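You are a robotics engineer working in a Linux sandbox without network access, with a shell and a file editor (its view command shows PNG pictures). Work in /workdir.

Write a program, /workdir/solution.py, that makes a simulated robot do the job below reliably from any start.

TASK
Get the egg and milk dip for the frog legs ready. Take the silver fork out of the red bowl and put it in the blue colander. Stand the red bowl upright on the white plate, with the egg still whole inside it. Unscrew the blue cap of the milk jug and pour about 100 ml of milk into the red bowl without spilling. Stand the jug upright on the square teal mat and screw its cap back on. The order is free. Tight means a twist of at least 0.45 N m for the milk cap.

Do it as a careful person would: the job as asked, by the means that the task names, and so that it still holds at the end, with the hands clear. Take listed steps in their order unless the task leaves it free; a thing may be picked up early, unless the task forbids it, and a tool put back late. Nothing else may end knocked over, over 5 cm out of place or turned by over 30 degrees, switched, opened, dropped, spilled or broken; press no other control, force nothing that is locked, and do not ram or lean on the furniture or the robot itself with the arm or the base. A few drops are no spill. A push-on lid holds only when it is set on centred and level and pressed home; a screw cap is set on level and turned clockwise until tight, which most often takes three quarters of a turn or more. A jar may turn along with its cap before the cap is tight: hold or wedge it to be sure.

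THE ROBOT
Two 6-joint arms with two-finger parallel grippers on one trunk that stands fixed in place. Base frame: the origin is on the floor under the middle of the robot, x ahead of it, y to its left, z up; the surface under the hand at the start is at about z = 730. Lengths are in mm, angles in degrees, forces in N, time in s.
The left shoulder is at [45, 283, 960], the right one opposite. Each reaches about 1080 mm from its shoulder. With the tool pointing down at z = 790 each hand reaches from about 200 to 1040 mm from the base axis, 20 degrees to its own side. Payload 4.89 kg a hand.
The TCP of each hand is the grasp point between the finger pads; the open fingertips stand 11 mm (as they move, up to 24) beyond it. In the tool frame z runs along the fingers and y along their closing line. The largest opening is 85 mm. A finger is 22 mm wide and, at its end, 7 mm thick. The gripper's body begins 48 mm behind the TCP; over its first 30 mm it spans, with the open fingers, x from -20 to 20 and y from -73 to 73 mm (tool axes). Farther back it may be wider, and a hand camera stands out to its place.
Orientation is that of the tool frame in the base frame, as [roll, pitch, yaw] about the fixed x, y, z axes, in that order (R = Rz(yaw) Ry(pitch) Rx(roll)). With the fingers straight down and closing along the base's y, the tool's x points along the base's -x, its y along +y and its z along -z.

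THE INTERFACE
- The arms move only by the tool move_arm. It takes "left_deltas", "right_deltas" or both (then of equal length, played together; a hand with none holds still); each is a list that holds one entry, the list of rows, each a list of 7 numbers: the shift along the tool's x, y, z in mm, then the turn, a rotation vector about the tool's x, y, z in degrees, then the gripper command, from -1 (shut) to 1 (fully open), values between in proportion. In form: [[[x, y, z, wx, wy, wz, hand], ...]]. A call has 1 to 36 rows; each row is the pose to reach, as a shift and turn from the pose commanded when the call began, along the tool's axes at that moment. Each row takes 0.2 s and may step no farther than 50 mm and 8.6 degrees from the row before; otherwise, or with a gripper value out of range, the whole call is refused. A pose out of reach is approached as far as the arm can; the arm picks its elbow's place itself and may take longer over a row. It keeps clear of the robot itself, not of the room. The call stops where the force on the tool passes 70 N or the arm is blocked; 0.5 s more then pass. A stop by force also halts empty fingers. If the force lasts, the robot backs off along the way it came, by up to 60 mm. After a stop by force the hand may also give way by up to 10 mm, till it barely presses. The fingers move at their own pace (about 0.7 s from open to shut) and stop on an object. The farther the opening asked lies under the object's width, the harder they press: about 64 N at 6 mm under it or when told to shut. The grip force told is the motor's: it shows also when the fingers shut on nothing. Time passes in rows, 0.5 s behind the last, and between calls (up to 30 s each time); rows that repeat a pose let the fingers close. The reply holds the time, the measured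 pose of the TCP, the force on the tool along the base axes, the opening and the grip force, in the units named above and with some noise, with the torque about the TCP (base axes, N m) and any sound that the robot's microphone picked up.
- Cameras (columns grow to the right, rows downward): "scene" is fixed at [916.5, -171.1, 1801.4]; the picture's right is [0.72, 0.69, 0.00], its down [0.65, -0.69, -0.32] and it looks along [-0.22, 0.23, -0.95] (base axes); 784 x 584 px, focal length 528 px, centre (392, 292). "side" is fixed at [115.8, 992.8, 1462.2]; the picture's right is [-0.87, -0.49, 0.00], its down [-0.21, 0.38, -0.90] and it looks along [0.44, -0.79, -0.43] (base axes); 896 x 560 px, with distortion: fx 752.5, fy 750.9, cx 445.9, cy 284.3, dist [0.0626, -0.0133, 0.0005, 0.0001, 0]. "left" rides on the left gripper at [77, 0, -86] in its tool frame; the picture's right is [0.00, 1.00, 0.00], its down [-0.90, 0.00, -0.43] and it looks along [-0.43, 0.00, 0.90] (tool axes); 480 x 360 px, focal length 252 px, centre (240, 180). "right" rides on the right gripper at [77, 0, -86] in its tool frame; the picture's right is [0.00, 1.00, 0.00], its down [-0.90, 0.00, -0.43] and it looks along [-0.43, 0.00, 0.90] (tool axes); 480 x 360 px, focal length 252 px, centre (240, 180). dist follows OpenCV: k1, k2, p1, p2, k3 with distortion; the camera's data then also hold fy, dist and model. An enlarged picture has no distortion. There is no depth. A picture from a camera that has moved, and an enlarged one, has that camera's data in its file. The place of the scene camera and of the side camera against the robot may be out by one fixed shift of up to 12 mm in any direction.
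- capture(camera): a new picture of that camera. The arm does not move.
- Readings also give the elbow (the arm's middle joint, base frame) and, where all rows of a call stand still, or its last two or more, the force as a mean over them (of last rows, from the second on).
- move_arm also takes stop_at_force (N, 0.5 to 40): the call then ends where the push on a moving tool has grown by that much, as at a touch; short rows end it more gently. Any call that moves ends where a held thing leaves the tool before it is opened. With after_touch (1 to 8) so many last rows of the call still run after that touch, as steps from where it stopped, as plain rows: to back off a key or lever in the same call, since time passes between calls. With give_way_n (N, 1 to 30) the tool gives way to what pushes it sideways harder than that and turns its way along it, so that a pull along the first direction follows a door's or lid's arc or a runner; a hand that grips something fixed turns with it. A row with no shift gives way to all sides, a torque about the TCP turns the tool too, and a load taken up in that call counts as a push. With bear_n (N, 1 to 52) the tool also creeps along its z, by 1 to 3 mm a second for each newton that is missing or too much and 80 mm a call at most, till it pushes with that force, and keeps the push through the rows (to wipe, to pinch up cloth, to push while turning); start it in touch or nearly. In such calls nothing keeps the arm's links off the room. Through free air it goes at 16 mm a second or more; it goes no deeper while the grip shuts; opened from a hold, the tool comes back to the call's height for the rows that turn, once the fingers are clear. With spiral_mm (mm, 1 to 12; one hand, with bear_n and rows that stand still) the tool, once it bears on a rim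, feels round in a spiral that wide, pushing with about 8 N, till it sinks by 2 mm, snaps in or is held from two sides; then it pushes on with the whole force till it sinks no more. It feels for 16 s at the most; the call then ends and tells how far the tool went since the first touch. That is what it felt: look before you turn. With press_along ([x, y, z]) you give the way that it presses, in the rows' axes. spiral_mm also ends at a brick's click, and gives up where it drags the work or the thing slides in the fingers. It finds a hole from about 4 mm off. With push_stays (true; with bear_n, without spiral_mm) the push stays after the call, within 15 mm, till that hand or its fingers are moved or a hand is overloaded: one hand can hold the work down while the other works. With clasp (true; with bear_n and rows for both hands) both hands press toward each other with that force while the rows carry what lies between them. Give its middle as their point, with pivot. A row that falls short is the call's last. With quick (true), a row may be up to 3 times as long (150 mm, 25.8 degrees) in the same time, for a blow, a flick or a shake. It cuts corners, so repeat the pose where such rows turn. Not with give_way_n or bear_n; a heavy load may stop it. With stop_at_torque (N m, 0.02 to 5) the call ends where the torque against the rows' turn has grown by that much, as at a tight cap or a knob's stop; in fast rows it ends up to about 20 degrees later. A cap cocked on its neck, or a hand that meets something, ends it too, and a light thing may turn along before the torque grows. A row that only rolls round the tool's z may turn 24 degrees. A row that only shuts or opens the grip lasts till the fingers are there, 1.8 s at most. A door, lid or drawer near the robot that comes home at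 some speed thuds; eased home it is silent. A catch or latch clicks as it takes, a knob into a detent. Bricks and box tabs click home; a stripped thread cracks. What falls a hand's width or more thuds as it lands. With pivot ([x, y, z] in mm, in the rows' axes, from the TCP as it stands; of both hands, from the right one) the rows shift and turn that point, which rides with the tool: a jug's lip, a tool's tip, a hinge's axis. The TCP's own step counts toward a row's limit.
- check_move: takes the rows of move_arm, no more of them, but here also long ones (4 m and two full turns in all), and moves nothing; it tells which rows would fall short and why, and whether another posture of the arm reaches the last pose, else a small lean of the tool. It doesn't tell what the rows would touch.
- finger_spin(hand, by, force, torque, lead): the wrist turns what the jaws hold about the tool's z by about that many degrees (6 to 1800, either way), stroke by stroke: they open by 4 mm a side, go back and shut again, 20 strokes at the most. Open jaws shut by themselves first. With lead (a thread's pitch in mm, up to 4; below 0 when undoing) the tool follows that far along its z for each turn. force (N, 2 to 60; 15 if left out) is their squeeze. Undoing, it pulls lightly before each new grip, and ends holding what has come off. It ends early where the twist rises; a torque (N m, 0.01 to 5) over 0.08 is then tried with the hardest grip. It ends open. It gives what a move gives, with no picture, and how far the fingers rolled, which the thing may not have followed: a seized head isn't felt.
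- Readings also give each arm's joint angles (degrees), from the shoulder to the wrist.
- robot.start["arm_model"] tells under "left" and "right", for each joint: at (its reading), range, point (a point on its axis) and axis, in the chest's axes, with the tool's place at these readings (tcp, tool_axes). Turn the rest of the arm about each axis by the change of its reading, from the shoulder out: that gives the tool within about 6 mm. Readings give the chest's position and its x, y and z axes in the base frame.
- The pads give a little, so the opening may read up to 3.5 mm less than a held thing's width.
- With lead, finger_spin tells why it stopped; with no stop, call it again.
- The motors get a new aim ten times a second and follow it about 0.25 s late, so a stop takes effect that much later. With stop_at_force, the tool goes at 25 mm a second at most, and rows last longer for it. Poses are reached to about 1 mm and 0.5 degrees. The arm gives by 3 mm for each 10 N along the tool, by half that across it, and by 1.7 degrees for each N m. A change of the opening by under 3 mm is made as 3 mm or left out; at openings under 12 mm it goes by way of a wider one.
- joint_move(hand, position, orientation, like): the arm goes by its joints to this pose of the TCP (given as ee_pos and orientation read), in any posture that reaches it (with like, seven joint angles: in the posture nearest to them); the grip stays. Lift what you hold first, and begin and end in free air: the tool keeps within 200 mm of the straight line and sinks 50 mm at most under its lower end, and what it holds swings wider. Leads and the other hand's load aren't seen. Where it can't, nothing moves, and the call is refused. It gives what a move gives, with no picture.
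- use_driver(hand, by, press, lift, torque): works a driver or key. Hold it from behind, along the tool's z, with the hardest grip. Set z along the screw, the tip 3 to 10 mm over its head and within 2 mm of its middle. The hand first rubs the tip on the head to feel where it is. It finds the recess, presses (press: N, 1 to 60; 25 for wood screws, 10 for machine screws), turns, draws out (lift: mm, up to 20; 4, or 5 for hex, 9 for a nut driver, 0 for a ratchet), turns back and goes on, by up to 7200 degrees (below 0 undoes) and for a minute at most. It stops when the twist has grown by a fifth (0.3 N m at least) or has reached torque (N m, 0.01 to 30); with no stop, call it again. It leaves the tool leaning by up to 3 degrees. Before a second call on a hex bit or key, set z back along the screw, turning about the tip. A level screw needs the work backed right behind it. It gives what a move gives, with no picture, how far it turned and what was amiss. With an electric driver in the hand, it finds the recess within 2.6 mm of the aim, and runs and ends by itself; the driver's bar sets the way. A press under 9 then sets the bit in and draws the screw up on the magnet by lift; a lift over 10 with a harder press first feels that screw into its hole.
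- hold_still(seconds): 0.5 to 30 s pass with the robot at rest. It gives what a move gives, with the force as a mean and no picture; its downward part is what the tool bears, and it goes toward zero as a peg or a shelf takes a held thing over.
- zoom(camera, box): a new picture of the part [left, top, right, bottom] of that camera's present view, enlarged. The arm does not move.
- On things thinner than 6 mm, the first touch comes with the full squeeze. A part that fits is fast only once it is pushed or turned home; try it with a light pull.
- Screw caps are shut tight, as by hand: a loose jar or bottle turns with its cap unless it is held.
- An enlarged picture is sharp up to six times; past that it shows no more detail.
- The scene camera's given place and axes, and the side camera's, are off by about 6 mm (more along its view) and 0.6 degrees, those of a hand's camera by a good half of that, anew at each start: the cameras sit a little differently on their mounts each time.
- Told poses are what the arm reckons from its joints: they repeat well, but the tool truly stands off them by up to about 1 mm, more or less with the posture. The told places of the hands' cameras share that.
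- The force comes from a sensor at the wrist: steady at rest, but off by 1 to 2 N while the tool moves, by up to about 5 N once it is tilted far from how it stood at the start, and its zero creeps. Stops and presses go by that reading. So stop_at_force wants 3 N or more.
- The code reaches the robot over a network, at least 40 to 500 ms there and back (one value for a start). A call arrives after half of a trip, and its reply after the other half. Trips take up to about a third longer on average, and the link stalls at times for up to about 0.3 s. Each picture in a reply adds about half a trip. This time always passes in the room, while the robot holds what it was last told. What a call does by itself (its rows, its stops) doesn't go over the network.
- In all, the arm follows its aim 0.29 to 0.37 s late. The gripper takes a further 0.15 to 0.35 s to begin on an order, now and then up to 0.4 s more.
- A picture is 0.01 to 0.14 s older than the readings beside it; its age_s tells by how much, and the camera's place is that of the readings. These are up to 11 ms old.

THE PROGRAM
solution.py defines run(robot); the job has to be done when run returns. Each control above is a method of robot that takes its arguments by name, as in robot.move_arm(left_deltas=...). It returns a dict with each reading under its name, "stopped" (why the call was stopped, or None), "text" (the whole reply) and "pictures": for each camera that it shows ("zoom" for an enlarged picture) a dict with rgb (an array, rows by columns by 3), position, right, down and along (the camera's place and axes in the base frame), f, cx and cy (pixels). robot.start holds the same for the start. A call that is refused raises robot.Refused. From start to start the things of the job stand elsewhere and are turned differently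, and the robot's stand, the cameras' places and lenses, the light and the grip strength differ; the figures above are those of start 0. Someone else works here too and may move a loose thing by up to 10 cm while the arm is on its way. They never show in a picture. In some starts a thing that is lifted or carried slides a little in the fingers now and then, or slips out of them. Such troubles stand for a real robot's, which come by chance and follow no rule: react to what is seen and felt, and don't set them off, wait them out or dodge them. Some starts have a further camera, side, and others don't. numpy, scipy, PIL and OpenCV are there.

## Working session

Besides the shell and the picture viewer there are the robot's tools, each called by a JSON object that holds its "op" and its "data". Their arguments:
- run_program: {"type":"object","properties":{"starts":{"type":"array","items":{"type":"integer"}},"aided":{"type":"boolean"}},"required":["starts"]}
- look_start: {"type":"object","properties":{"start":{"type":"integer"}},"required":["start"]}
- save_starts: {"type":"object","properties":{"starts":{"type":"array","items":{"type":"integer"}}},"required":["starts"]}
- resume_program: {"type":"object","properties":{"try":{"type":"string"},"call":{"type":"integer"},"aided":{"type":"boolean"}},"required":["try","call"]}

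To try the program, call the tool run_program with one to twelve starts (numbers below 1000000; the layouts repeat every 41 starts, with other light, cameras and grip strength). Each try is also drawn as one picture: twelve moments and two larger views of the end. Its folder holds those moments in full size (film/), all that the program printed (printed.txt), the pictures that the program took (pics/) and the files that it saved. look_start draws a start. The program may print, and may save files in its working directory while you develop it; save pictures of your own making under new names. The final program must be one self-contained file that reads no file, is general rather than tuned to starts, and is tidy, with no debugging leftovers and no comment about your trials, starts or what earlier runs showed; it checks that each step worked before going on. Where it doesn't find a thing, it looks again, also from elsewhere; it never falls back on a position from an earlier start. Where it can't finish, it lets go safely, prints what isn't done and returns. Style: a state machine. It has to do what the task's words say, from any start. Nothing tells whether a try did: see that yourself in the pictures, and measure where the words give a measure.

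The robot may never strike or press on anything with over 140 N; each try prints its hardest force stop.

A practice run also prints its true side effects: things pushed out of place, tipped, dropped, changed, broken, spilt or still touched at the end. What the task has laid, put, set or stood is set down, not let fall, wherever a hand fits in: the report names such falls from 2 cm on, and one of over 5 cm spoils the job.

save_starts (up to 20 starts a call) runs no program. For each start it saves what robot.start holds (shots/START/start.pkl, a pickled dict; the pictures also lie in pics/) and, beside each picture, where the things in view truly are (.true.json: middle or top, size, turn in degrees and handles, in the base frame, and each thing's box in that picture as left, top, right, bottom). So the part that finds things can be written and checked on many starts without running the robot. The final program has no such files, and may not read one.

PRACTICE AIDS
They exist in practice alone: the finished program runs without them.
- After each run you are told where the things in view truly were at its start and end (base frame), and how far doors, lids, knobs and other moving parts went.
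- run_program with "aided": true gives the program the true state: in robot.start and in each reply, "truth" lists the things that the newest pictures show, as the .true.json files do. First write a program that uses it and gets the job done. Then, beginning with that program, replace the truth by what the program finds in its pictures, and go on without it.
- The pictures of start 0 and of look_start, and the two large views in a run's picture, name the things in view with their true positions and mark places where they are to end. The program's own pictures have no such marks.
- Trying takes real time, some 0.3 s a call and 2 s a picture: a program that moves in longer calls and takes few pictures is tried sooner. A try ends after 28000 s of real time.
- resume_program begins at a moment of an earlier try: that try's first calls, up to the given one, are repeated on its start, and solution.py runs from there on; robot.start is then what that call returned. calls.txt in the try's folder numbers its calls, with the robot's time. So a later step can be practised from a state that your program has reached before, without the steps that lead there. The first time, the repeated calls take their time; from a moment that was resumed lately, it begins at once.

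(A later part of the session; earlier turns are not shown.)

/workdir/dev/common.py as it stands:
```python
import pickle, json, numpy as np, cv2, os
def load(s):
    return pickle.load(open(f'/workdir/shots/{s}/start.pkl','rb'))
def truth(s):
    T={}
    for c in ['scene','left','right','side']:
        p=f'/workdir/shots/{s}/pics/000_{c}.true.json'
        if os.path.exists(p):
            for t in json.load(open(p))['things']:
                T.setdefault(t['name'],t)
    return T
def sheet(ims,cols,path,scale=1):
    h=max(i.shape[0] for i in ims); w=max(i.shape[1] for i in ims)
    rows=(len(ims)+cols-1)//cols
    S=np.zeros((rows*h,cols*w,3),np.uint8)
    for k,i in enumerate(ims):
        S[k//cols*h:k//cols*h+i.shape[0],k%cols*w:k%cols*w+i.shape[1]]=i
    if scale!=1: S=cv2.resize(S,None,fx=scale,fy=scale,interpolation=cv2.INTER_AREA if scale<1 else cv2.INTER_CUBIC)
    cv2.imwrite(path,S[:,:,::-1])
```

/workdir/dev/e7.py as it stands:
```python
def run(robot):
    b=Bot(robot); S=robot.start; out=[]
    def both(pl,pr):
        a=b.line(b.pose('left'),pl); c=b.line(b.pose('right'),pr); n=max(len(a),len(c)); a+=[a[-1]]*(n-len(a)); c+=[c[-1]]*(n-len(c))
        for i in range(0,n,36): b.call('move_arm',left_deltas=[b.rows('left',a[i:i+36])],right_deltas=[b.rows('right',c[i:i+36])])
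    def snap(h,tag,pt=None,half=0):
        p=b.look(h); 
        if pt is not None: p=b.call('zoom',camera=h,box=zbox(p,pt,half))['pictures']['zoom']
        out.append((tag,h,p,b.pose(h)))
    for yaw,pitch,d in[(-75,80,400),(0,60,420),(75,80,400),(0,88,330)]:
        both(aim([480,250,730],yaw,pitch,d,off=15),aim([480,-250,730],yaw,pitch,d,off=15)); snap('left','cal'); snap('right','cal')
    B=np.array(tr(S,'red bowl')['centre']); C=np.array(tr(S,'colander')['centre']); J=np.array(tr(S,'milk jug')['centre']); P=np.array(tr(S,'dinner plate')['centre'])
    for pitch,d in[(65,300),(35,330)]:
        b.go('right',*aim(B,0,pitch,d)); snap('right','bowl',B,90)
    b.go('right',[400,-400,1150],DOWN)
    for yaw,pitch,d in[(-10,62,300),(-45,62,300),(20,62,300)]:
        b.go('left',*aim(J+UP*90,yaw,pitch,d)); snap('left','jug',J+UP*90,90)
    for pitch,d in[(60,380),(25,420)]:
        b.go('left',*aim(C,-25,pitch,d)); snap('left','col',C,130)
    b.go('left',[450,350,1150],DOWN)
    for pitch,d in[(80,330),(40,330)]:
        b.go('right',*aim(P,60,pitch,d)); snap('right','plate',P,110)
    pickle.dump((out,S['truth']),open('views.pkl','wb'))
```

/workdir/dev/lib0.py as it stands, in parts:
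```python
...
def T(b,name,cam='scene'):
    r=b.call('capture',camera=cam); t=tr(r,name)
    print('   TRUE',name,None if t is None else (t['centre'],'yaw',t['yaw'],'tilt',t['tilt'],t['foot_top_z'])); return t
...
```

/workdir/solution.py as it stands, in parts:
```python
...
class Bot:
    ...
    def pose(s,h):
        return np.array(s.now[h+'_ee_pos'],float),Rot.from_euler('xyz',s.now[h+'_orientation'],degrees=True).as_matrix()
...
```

```bash
mkdir -p /workdir/dev/src; cd /workdir/dev; cat > src/10_head.py <<'E'
"""Egg and milk dip: bowl onto the plate, fork into the colander, milk into the bowl.

A state machine for the two-armed robot. Lengths are in mm and angles in degrees.
Things are found by fitting their known shapes to the pictures; the milk is
measured by its level on the bowl's wall.
"""
import math
from dataclasses import dataclass, replace

import cv2
import numpy as np
from scipy.ndimage import map_coordinates
from scipy.optimize import least_squares
from scipy.spatial.transform import Rotation

TABLE = 730.0
UP = np.array([0.0, 0.0, 1.0])


# ---------------------------------------------------------------- geometry

def unit(v):
    v = np.asarray(v, float)
    return v / np.linalg.norm(v, axis=-1, keepdims=True)


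def heading(degrees):
    """Level unit vector (or vectors) at that bearing."""
    a = np.radians(degrees)
    return np.stack([np.cos(a), np.sin(a), np.zeros_like(a)], -1)


def bearing(v):
    return math.degrees(math.atan2(v[1], v[0]))


def wrap(degrees):
    return (degrees + 180.0) % 360.0 - 180.0


def apart(a, b):
    """Distance of two points as seen from above."""
    return math.hypot(a[0] - b[0], a[1] - b[1])


def at_height(p, z):
    return np.array([p[0], p[1], z], float)


def turn(axis, degrees):
    return Rotation.from_rotvec(unit(axis) * math.radians(degrees)).as_matrix()


def tool(yaw, pitch=90.0, roll=0.0):
    """Tool axes: fingers along the bearing yaw, pitch below level; at roll 0 the camera is underneath."""
    return turn(UP, yaw) @ turn([0, 1, 0], pitch - 90) @ np.diag([-1.0, 1, -1]) @ turn(UP, roll)


@dataclass
class Pose:
    p: np.ndarray
    R: np.ndarray

    def __matmul__(self, other):
        if isinstance(other, Pose):
            return Pose(self.p + self.R @ other.p, self.R @ other.R)
        return self.p + np.asarray(other, float) @ self.R.T

    def inverse(self):
        return Pose(-self.R.T @ self.p, self.R.T)

    def moved(self, shift):
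        return Pose(self.p + shift, self.R)

    def back(self, distance):
        return self.moved(-distance * self.R[:, 2])

    def toward(self, other, t):
        w = Rotation.from_matrix(self.R.T @ other.R).as_rotvec()
        return Pose(self.p + t * (other.p - self.p), self.R @ Rotation.from_rotvec(t * w).as_matrix())

    def gap(self, other):
        """Distance and angle to another pose."""
        return np.linalg.norm(other.p - self.p), math.degrees(Rotation.from_matrix(self.R.T @ other.R).magnitude())

E
cat > src/20_view.py <<'E'

# ---------------------------------------------------------------- pictures

class View:
    """A picture with its camera; mount is the camera's true place relative to the told one."""

    def __init__(self, picture, mount=None):
        self.picture = picture
        self.rgb = np.asarray(picture["rgb"], np.float32)
        self.height, self.width = self.rgb.shape[:2]
        self.f = float(picture["f"])
        self.centre = np.array([picture["cx"], picture["cy"]], float) - 0.5
        u, _, vt = np.linalg.svd(np.column_stack([picture["right"], picture["down"], picture["along"]]))
        self.pose = Pose(np.array(picture["position"], float), u @ vt)
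        if mount is not None:
            self.pose = self.pose @ mount
        self.maps = {}

    def project(self, points):
        local = (np.asarray(points, float) - self.pose.p) @ self.pose.R
        return self.centre + self.f * local[..., :2] / np.maximum(local[..., 2:], 1.0)

    def on_plane(self, pixels, z):
        """Where the rays through these pixels meet the level plane at height z."""
        xy = (np.asarray(pixels, float) - self.centre) / self.f
        rays = np.concatenate([xy, np.ones_like(xy[..., :1])], -1) @ self.pose.R.T
        return self.pose.p + rays * (z - self.pose.p[2]) / np.minimum(rays[..., 2:], -1e-6)

    def scale(self, point):
        """Pixels per mm at that point."""
        return self.f / max((point - self.pose.p) @ self.pose.R[:, 2], 1.0)

    def shows(self, pixels, margin=0):
        return ((pixels >= margin) & (pixels <= np.array([self.width, self.height]) - 1 - margin)).all(-1)

    def map(self, colour):
        """How much each pixel has of that colour."""
        if colour not in self.maps:
            self.maps[colour] = colour(cv2.GaussianBlur(self.rgb, (0, 0), 0.8)).astype(np.float32)
        return self.maps[colour]

    def sample(self, colour, pixels):
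        return map_coordinates(self.map(colour), [pixels[..., 1], pixels[..., 0]], order=1, mode="nearest")

    def from_above(self, colour, grid):
        """That colour's map at a grid of points in the room, and where the picture covers the grid."""
        pixels = self.project(grid).astype(np.float32)
        return cv2.remap(self.map(colour), pixels, None, cv2.INTER_LINEAR), self.shows(pixels)


def shares(rgb):
    return np.moveaxis(rgb / (rgb.sum(-1, keepdims=True) + 25), -1, 0)


def red(rgb):
    r, g, b = shares(rgb)
    return np.clip((r - np.maximum(g, b) - 0.1) / 0.45, 0, 1)


def blue(rgb):
    r, _, b = shares(rgb)
    return np.clip((b - r - 0.02) / 0.22, 0, 1)


def deep_blue(rgb):
    _, g, b = shares(rgb)
    return np.clip((b - g - 0.06) / 0.3, 0, 1)


def teal(rgb):
    r, g, b = shares(rgb)
    return np.clip((g - np.maximum(r, b - 0.06) - 0.01) / 0.12, 0, 1)


def white(rgb):
    least = rgb.min(-1)
    return np.clip((least / max(np.percentile(least, 99), 1) - 0.4) / 0.5, 0, 1)


def grey(rgb):
    return rgb.mean(-1) / 255


def level_grid(low, high, z, step):
    x, y = np.meshgrid(np.arange(low[0], high[0], step), np.arange(low[1], high[1], step), indexing="ij")
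    return np.stack([x, y, np.full_like(x, z)], -1)


def mount_pose(values):
    return Pose(np.array(values[:3]), Rotation.from_rotvec(values[3:6], degrees=True).as_matrix())


def calibrate(pictures, middle):
    """A hand camera's mount, from the table's grain round middle as seen from several sides; None if too little matches."""
    views = [View(p) for p in pictures]
    grid = level_grid(middle - 260, middle + 260, TABLE, 1.5)
    tops, covered = [], []
    for view in views:
        top, seen = view.from_above(grey, grid)
        top = top - cv2.GaussianBlur(top, (0, 0), 6)
        tops.append(np.clip(128 + 700 * top, 0, 255).astype(np.uint8))
        seen &= view.project(grid)[..., 1] < 0.56 * view.height
        covered.append(cv2.erode(seen.astype(np.uint8), np.ones((21, 21)), borderValue=0))

    def pixels(view, cells):
        return view.project(grid[0, 0] + 1.5 * np.column_stack([cells[:, 1], cells[:, 0], np.zeros(len(cells))]))

    pairs = []
    for i in range(len(views)):
        for j in range(i):
            a = cv2.goodFeaturesToTrack(tops[i], 150, 0.01, 10, mask=covered[i] & covered[j], blockSize=9)
            if a is None:
                continue
            b, _, _ = cv2.calcOpticalFlowPyrLK(tops[i], tops[j], a, None, winSize=(25, 25), maxLevel=2)
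            again, _, _ = cv2.calcOpticalFlowPyrLK(tops[j], tops[i], b, None, winSize=(25, 25), maxLevel=2)
            good = (np.linalg.norm(again - a, axis=-1) < 0.3)[:, 0] & (np.linalg.norm(b - a, axis=-1) < 18)[:, 0]
            pairs.append((i, j, pixels(views[i], a[good, 0]), pixels(views[j], b[good, 0])))

    def misfit(values):
        for view, told in zip(views, told_poses):
            view.pose = told @ mount_pose(values)
        z = TABLE + values[6]
        return np.concatenate([np.zeros((0, 3))] + [views[i].on_plane(a, z) - views[j].on_plane(b, z)
                                                    for i, j, a, b in pairs])[:, :2]

    told_poses = [view.pose for view in views]
    spread = np.array([3.5, 3.5, 3.5, 0.35, 0.35, 0.35, 0.7])
    values = np.zeros(7)
    for reach in (8.0, 4.0, 2.0, 1.2, 0.8, 0.8):
        weight = 1 / (1 + (np.linalg.norm(misfit(values), axis=1, keepdims=True) / reach) ** 2) / 4
        values = least_squares(lambda v: np.append(misfit(v) * weight, v / spread), values).x
    if np.sum(np.linalg.norm(misfit(values), axis=1) < 1.0) < 50:
        return None
    return mount_pose(values)

E
cat > build.py <<'E'
import glob,sys
src=''.join(open(f).read() for f in sorted(glob.glob('/workdir/dev/src/*.py')))
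open('/workdir/dev/sol.py','w').write(src)
if len(sys.argv)>1:
    extra=''.join(open(f).read() for f in sys.argv[1:] if f!='final')
    open('/workdir/solution.py','w').write(src+extra)
E
python3 build.py; cat > t3.py <<'E'
from sol import *
import pickle,time
from common import sheet
for s in (0,5,9):
    out,tr=pickle.load(open(f'../runs/012_start{s}/views.pkl','rb'))
    for h,y in(('left',250),('right',-250)):
        pics=[p for t,hh,p,_ in out if t=='cal' and hh==h]
        t0=time.time(); m=calibrate(pics,np.array([480.,y,730]))
        print(s,h,None if m is None else (m.p.round(2),Rotation.from_matrix(m.R).as_rotvec(degrees=True).round(2)),round(time.time()-t0,2))
out,tr=pickle.load(open(f'../runs/012_start0/views.pkl','rb'))
sheet([p['rgb'] for t,h,p,_ in out if t!='cal']+[p['rgb'] for t,h,p,_ in out if t=='cal'][:3],4,'../v/a.png')
E
python3 t3.py
```

```text
0 left (array([-0.94,  3.81,  1.17]), array([-0.21, -0.09, -0.03])) 0.18
0 right None 0.14
5 left (array([-2.27,  0.06,  0.  ]), array([-0.08, -0.13, -0.01])) 0.14
5 right (array([-1.13,  0.9 ,  0.32]), array([-0.1 , -0.09, -0.03])) 0.13
9 left (array([-0.03,  2.73,  0.97]), array([-0.29,  0.01,  0.02])) 0.14
9 right (array([-1.04, -2.  , -0.9 ]), array([ 0.21, -0.06, -0.02])) 0.16
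```

View /workdir/v/a.png

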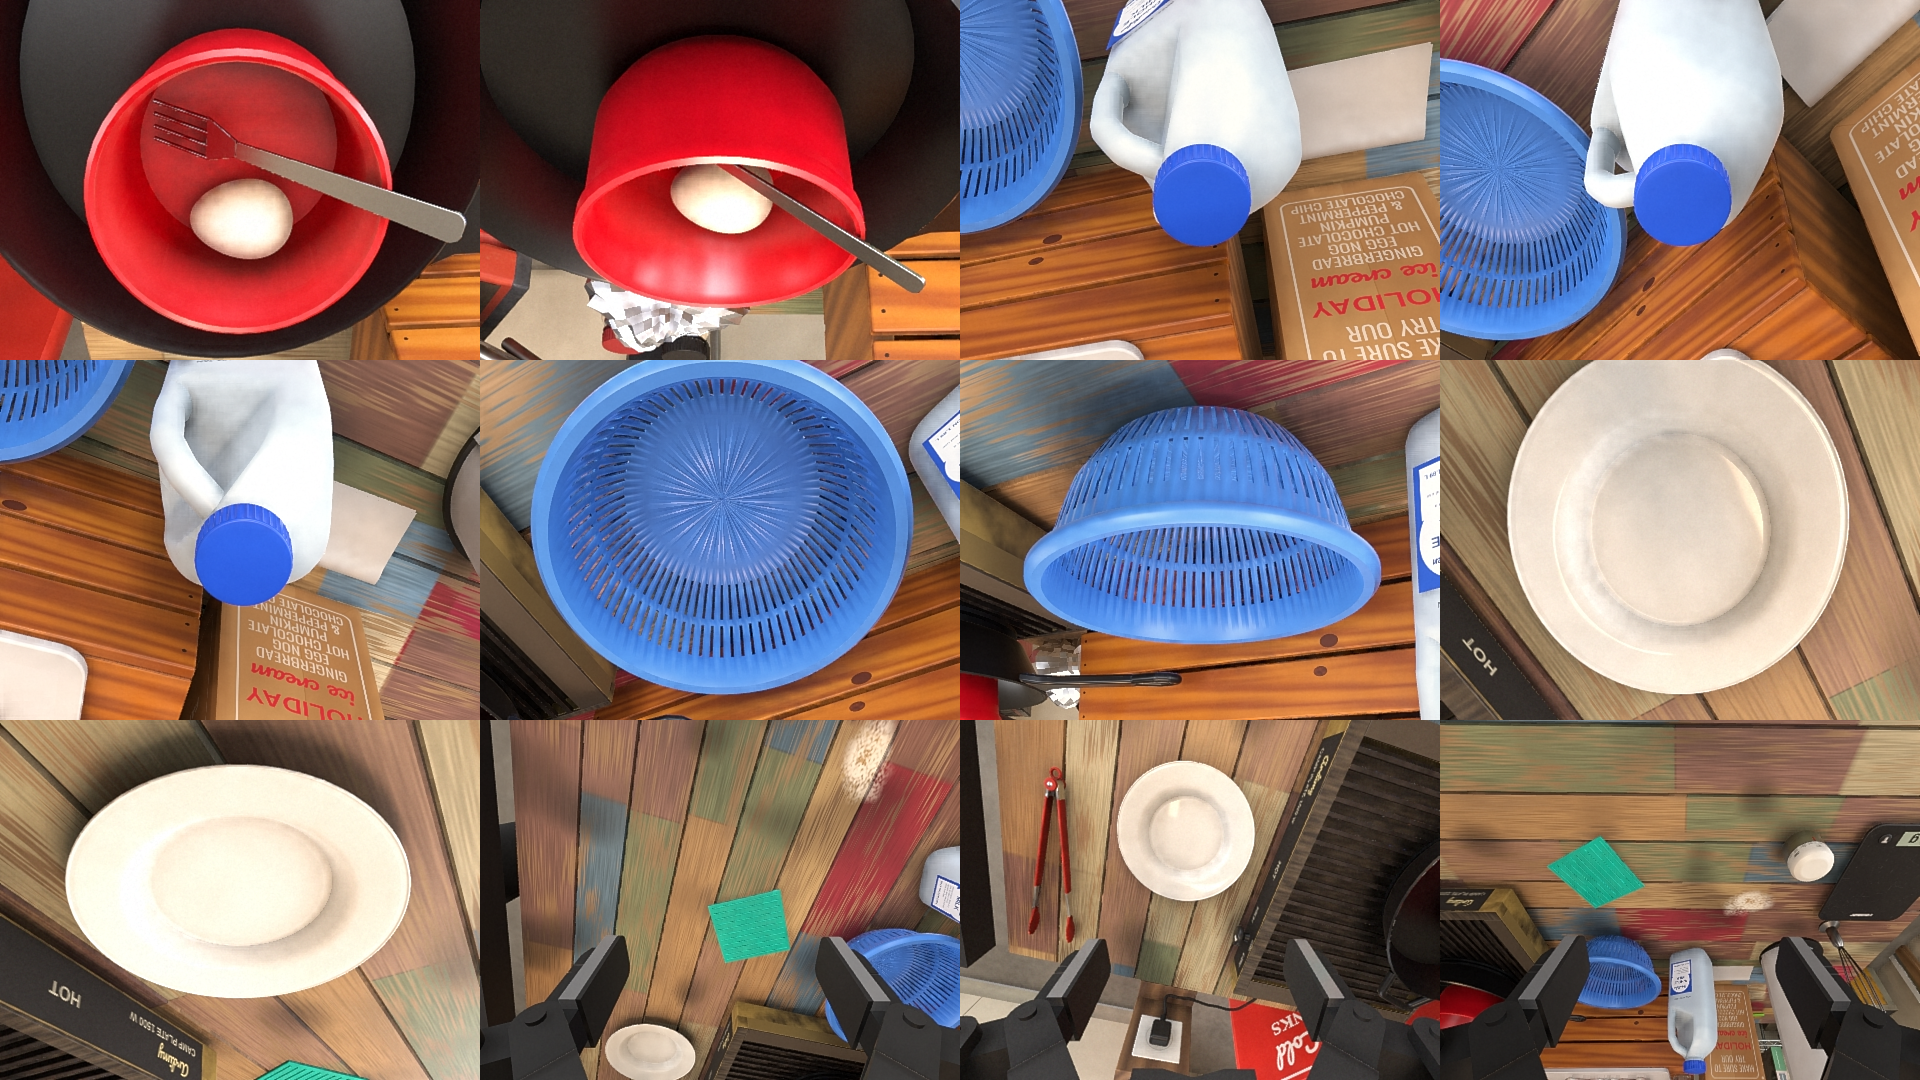

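```bash
cd /workdir/dev; cat > src/30_shapes.py <<'E'

# ---------------------------------------------------------------- finding things by their outline

@dataclass(frozen=True)
class Shape:
    """A round thing as rings (radius, height over its foot), widest first; or a flat square (half its side, height)."""
    name: str
    colour: object
    rings: tuple
    square: bool = False

    def outline(self, view, foot, yaw=0.0):
        """Points of the outline in this view, relative to the foot, and their outward normals in the picture."""
        if self.square:
            half, z = self.rings[0]
            out = np.repeat(heading(yaw + 90.0 * np.arange(4)), 20, axis=0)
            side = np.cross(UP, out)
            points = half * (out + side * np.tile(np.linspace(-0.85, 0.85, 20), 4)[:, None]) + z * UP
        else:
            circle = heading(np.arange(0.0, 360.0, 3.0))
            points = np.concatenate([r * circle + z * UP for r, z in self.rings])
            hull = cv2.convexHull(view.project(foot + points).astype(np.float32), returnPoints=False)[:, 0]
            points = points[hull]
            side = np.cross(UP, circle[hull % len(circle)])
        pixels = view.project(foot + points)
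        along = view.project(foot + points + 0.1 * side) - pixels
        normals = along[:, ::-1] * [1, -1] / (np.linalg.norm(along, axis=1, keepdims=True) + 1e-9)
        return points, normals * np.sign(np.sum(normals * (pixels - pixels.mean(0)), 1))[:, None]


BOWL = Shape("red bowl", red, ((68.3, 75.5), (68.3, 70.0), (58.5, 14.0), (53.0, 1.0)))
COLANDER = Shape("blue colander", blue, ((115.5, 94.0), (112.0, 99.0), (115.0, 89.0), (76.0, 22.0), (56.0, 3.0)))
PLATE = Shape("white plate", white, ((99.3, 23.5),))
MAT = Shape("teal mat", teal, ((62.5, 3.0),), square=True)
CAP = Shape("blue cap", deep_blue, ((21.5, 14.5), (21.5, 0.0)))


@dataclass
class Sighting:
    foot: np.ndarray
    yaw: float
    score: float


def edges(view, colour, pixels, normals, reach):
    """Along each normal, within reach: how far out the colour falls off most steeply, and by how much."""
    step = max(0.5, reach / 24)
    offsets = np.arange(-reach - 4 * step, reach + 4.5 * step, step)
    profile = view.sample(colour, pixels[:, None] + normals[:, None] * offsets[:, None])
    fall = profile[:, :-6] - profile[:, 6:]
    best = 1 + np.argmax(fall[:, 1:-1] * (1 - 0.3 * (offsets[4:-4] / reach) ** 2), axis=1)
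    a, b, c = (fall[np.arange(len(pixels)), best + k] for k in (-1, 0, 1))
    fine = np.clip((c - a) / np.maximum(2 * (2 * b - a - c), 1e-6), -1, 1)
    return offsets[best + 3] + fine * step, np.maximum(b, 0) * view.shows(pixels, 2)


def fit(view, shape, foot, yaw=0.0, reach=12.0, free_height=False):
    """Pulls the shape's outline onto the edges in the picture, from up to reach mm away."""
    foot = np.array(foot, float)
    for share in (1.0, 0.6, 0.35, 0.2, 0.1, 0.1):
        points, normals = shape.outline(view, foot, yaw)
        pixels = view.project(foot + points)
        span = max(2.5, reach * share * view.scale(foot + points[0]))
        offset, strength = edges(view, shape.colour, pixels, normals, span)
        ways = [np.eye(3)[0], np.eye(3)[1], UP * free_height, np.cross(UP, points) * shape.square * math.radians(1)]
        slopes = np.column_stack([np.sum((view.project(foot + points + way) - pixels) * normals, 1) for way in ways])
        step = np.zeros(4)
        for _ in range(5):
            weight = np.minimum(strength, 0.4) / (1 + ((offset - slopes @ step) / (0.25 * span)) ** 2)
            step = np.linalg.solve(slopes.T @ (slopes * weight[:, None]) + 1e-3 * np.eye(4), slopes.T @ (offset * weight))
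        foot, yaw = foot + np.clip(step[:3], -3 * reach, 3 * reach), yaw + step[3]
    near = np.abs(offset - slopes @ step) < max(0.9, 0.9 * view.scale(foot))
    inside = view.sample(shape.colour, pixels - normals * max(2.0, 2.5 * view.scale(foot)))
    return Sighting(foot, yaw, float(np.mean(near * np.minimum(strength / 0.2, 1) * np.minimum(inside / 0.5, 1))))


def find(view, shape, heights, near=None, within=170.0, free_height=False):
    """The best match of the shape with its foot at one of these heights, round near or over the whole table."""
    radius, top = shape.rings[0]
    step = radius / 14
    low, high = ((150, -750), (1200, 750)) if near is None else (near[:2] - within - radius, near[:2] + within + radius)
    x, y = np.mgrid[-22:23, -22:23] * step
    peaks = []
    for z in heights:
        grid = level_grid(low, high, z + top, step)
        colour, seen = view.from_above(shape.colour, grid)
        for yaw in (np.arange(0.0, 90.0, 15.0) if shape.square else [0.0]):
            c, s, _ = heading(yaw)
            size = (np.maximum(abs(c * x + s * y), abs(c * y - s * x)) if shape.square else np.hypot(x, y)) / radius
            inner, outer = (size > 0.72) & (size < 0.98), (size > 1.02) & (size < 1.2)
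            match = cv2.filter2D(colour * seen, -1, inner / inner.sum() - outer / outer.sum(), borderType=cv2.BORDER_CONSTANT)
            tips = np.argwhere((match == cv2.dilate(match, np.ones((15, 15)))) & (match > 0.12))
            peaks += [(match[i, j], grid[i, j] - top * UP, yaw) for i, j in tips]
    peaks.sort(key=lambda peak: -peak[0])
    found = [fit(view, shape, foot, yaw, max(0.2 * radius, 6), free_height) for _, foot, yaw in peaks[:6]]
    found = [s for s in found if min(heights) - 40 < s.foot[2] < max(heights) + 40]
    return max(found, key=lambda s: s.score, default=Sighting(np.zeros(3), 0.0, 0.0))

E
python3 build.py; cat > t4.py <<'E'
from sol import *
import pickle,time
from common import sheet
def draw(v,shape,s):
    im=v.rgb.astype(np.uint8).copy(); pts,_=shape.outline(v,s.foot,s.yaw)
    for u in v.project(s.foot+pts): cv2.circle(im,(int(round(u[0]*8)),int(round(u[1]*8))),8,(0,255,0),-1,cv2.LINE_AA,3)
    return im
if __name__=='__main__':
  ims=[]
  for s in (0,5,9):
    out,tr=pickle.load(open(f'../runs/012_start{s}/views.pkl','rb')); T={t['name']:t for t in tr}
    M={h:calibrate([p for t,hh,p,_ in out if t=='cal' and hh==h],np.array([480.,y,730])) for h,y in(('left',250),('right',-250))}
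    for tag,h,p,_ in out:
        if tag=='cal': continue
        sh,name,z={'bowl':(BOWL,'red bowl',823),'jug':(CAP,'milk jug',966),'col':(COLANDER,'colander',730),'plate':(PLATE,'dinner plate',730)}[tag]
        v=View(p,M[h]); tp=at_height(T[name]['centre'],z)
        a=find(v,sh,[z],tp); b=fit(v,sh,a.foot,free_height=True)
        print(s,tag,(a.foot-tp).round(1),round(a.score,2),(b.foot-tp).round(1),round(b.score,2))
        if s==5: ims.append(draw(v,sh,a))
  sheet(ims[:8],4,'../v/a.png')
E
python3 t4.py
```

```text
0 bowl [-3.8  1.5  0. ] 0.47 [-2.2 -0.9  4.8] 0.59
0 bowl [-1.3 -1.4  0. ] 0.56 [-2.8 -0.6  1.4] 0.69
0 jug [-2.  -0.3  0. ] 1.0 [-2.6 -0.2  1.1] 1.0
0 jug [-1.9  0.5  0. ] 1.0 [-2.3  0.9  1. ] 1.0
0 jug [-2.5 -1.1  0. ] 1.0 [-2.4 -1.1 -0.2] 1.0
0 col [-4.5 -5.5  0. ] 0.2 [-8.6  3.1 13.6] 0.9
0 col [-14.7   5.7   0. ] 0.15 [-25.   11.4   9.5] 0.55
0 plate [ 1.1 -1.   0. ] 0.77 [ 0.8 -1.1  1.4] 0.86
0 plate [ 1.1 -0.5  0. ] 0.98 [ 0.8 -1.2  0.9] 1.0
5 bowl [ 2.7 -0.4  0. ] 0.56 [-2.8 -0.2  6.1] 0.55
5 bowl [-2.7 -0.8  0. ] 0.56 [-4.1  0.3  1.4] 0.66
5 jug [0.4 1.  0. ] 0.65 [ 3.7  0.6 -6.7] 1.0
5 jug [0.4 0.9 0. ] 0.65 [ 2.7 -1.3 -6.6] 1.0
5 jug [0.3 1.  0. ] 0.61 [ 4.1  2.3 -8.3] 0.95
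5 col [-0.4  3.9  0. ] 0.35 [-3.1  2.5  5.9] 0.83
5 col [-10.2   5.6   0. ] 0.26 [-16.8   6.3   5.2] 0.6
5 plate [-1.1  0.9  0. ] 0.57 [-0.7 -0.7  3.1] 0.84
5 plate [ 0.3 -0.3  0. ] 0.59 [-1.2 -1.7  2.7] 1.0
9 bowl [-2.1  1.1  0. ] 0.41 [-0.5 -0.8  4.9] 0.55
9 bowl [ 1.7 -1.5  0. ] 0.56 [-0.3 -0.5  1.6] 0.7
9 jug [0.3 0.5 0. ] 1.0 [-0.7  0.7  1.8] 1.0
9 jug [0.4 0.6 0. ] 0.95 [-0.3  1.1  1.5] 1.0
9 jug [0.4 0.1 0. ] 0.98 [0.1 0.  0.4] 0.98
9 col [-4.8  4.3  0. ] 0.08 [-7.2  4.1 14.2] 0.87
9 col [-14.    6.9   0. ] 0.19 [-25.   12.   10.2] 0.59
9 plate [ 1.4 -0.   0. ] 0.88 [ 1.3 -0.1  0.5] 0.89
9 plate [1.5 0.7 0. ] 0.9 [1.3 0.1 0.9] 1.0
```

View /workdir/v/a.png

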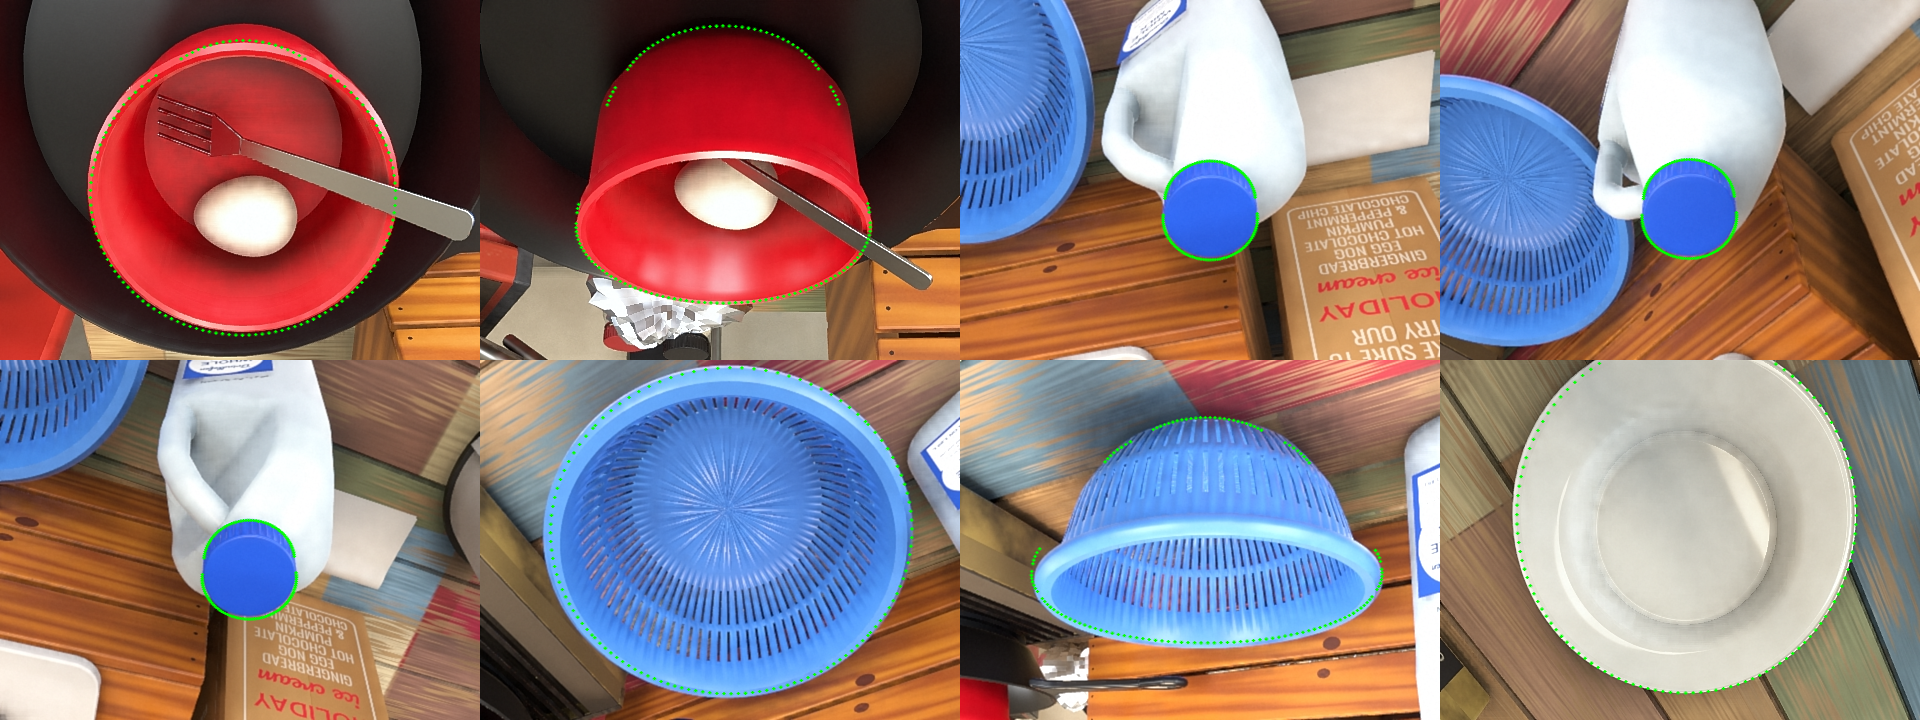

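```bash
cd /workdir/dev; ls; cat build.py; cat src/10_head.py
```

```text
build.py
common.py
e1.py
e2.py
e3.py
e4.py
e5.py
e6.py
e7.py
lib0.py
sh
sh.py
sol.py
src
t1.py
t2.py
t3.py
t4.py
import glob,sys
src=''.join(open(f).read() for f in sorted(glob.glob('/workdir/dev/src/*.py')))
open('/workdir/dev/sol.py','w').write(src)
if len(sys.argv)>1:
    extra=''.join(open(f).read() for f in sys.argv[1:] if f!='final')
    open('/workdir/solution.py','w').write(src+extra)
"""Egg and milk dip: bowl onto the plate, fork into the colander, milk into the bowl.

A state machine for the two-armed robot. Lengths are in mm and angles in degrees.
Things are found by fitting their known shapes to the pictures; the milk is
measured by its level on the bowl's wall.
"""
import math
from dataclasses import dataclass, replace

import cv2
import numpy as np
from scipy.ndimage import map_coordinates
from scipy.optimize import least_squares
from scipy.spatial.transform import Rotation

TABLE = 730.0
UP = np.array([0.0, 0.0, 1.0])


# ---------------------------------------------------------------- geometry

def unit(v):
    v = np.asarray(v, float)
    return v / np.linalg.norm(v, axis=-1, keepdims=True)


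def heading(degrees):
    """Level unit vector (or vectors) at that bearing."""
    a = np.radians(degrees)
    return np.stack([np.cos(a), np.sin(a), np.zeros_like(a)], -1)


def bearing(v):
    return math.degrees(math.atan2(v[1], v[0]))


def wrap(degrees):
    return (degrees + 180.0) % 360.0 - 180.0


def apart(a, b):
    """Distance of two points as seen from above."""
    return math.hypot(a[0] - b[0], a[1] - b[1])


def at_height(p, z):
    return np.array([p[0], p[1], z], float)


def turn(axis, degrees):
    return Rotation.from_rotvec(unit(axis) * math.radians(degrees)).as_matrix()


def tool(yaw, pitch=90.0, roll=0.0):
    """Tool axes: fingers along the bearing yaw, pitch below level; at roll 0 the camera is underneath."""
    return turn(UP, yaw) @ turn([0, 1, 0], pitch - 90) @ np.diag([-1.0, 1, -1]) @ turn(UP, roll)


@dataclass
class Pose:
    p: np.ndarray
    R: np.ndarray

    def __matmul__(self, other):
        if isinstance(other, Pose):
            return Pose(self.p + self.R @ other.p, self.R @ other.R)
        return self.p + np.asarray(other, float) @ self.R.T

    def inverse(self):
        return Pose(-self.R.T @ self.p, self.R.T)

    def moved(self, shift):
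        return Pose(self.p + shift, self.R)

    def back(self, distance):
        return self.moved(-distance * self.R[:, 2])

    def toward(self, other, t):
        w = Rotation.from_matrix(self.R.T @ other.R).as_rotvec()
        return Pose(self.p + t * (other.p - self.p), self.R @ Rotation.from_rotvec(t * w).as_matrix())

    def gap(self, other):
        """Distance and angle to another pose."""
        return np.linalg.norm(other.p - self.p), math.degrees(Rotation.from_matrix(self.R.T @ other.R).magnitude())
```

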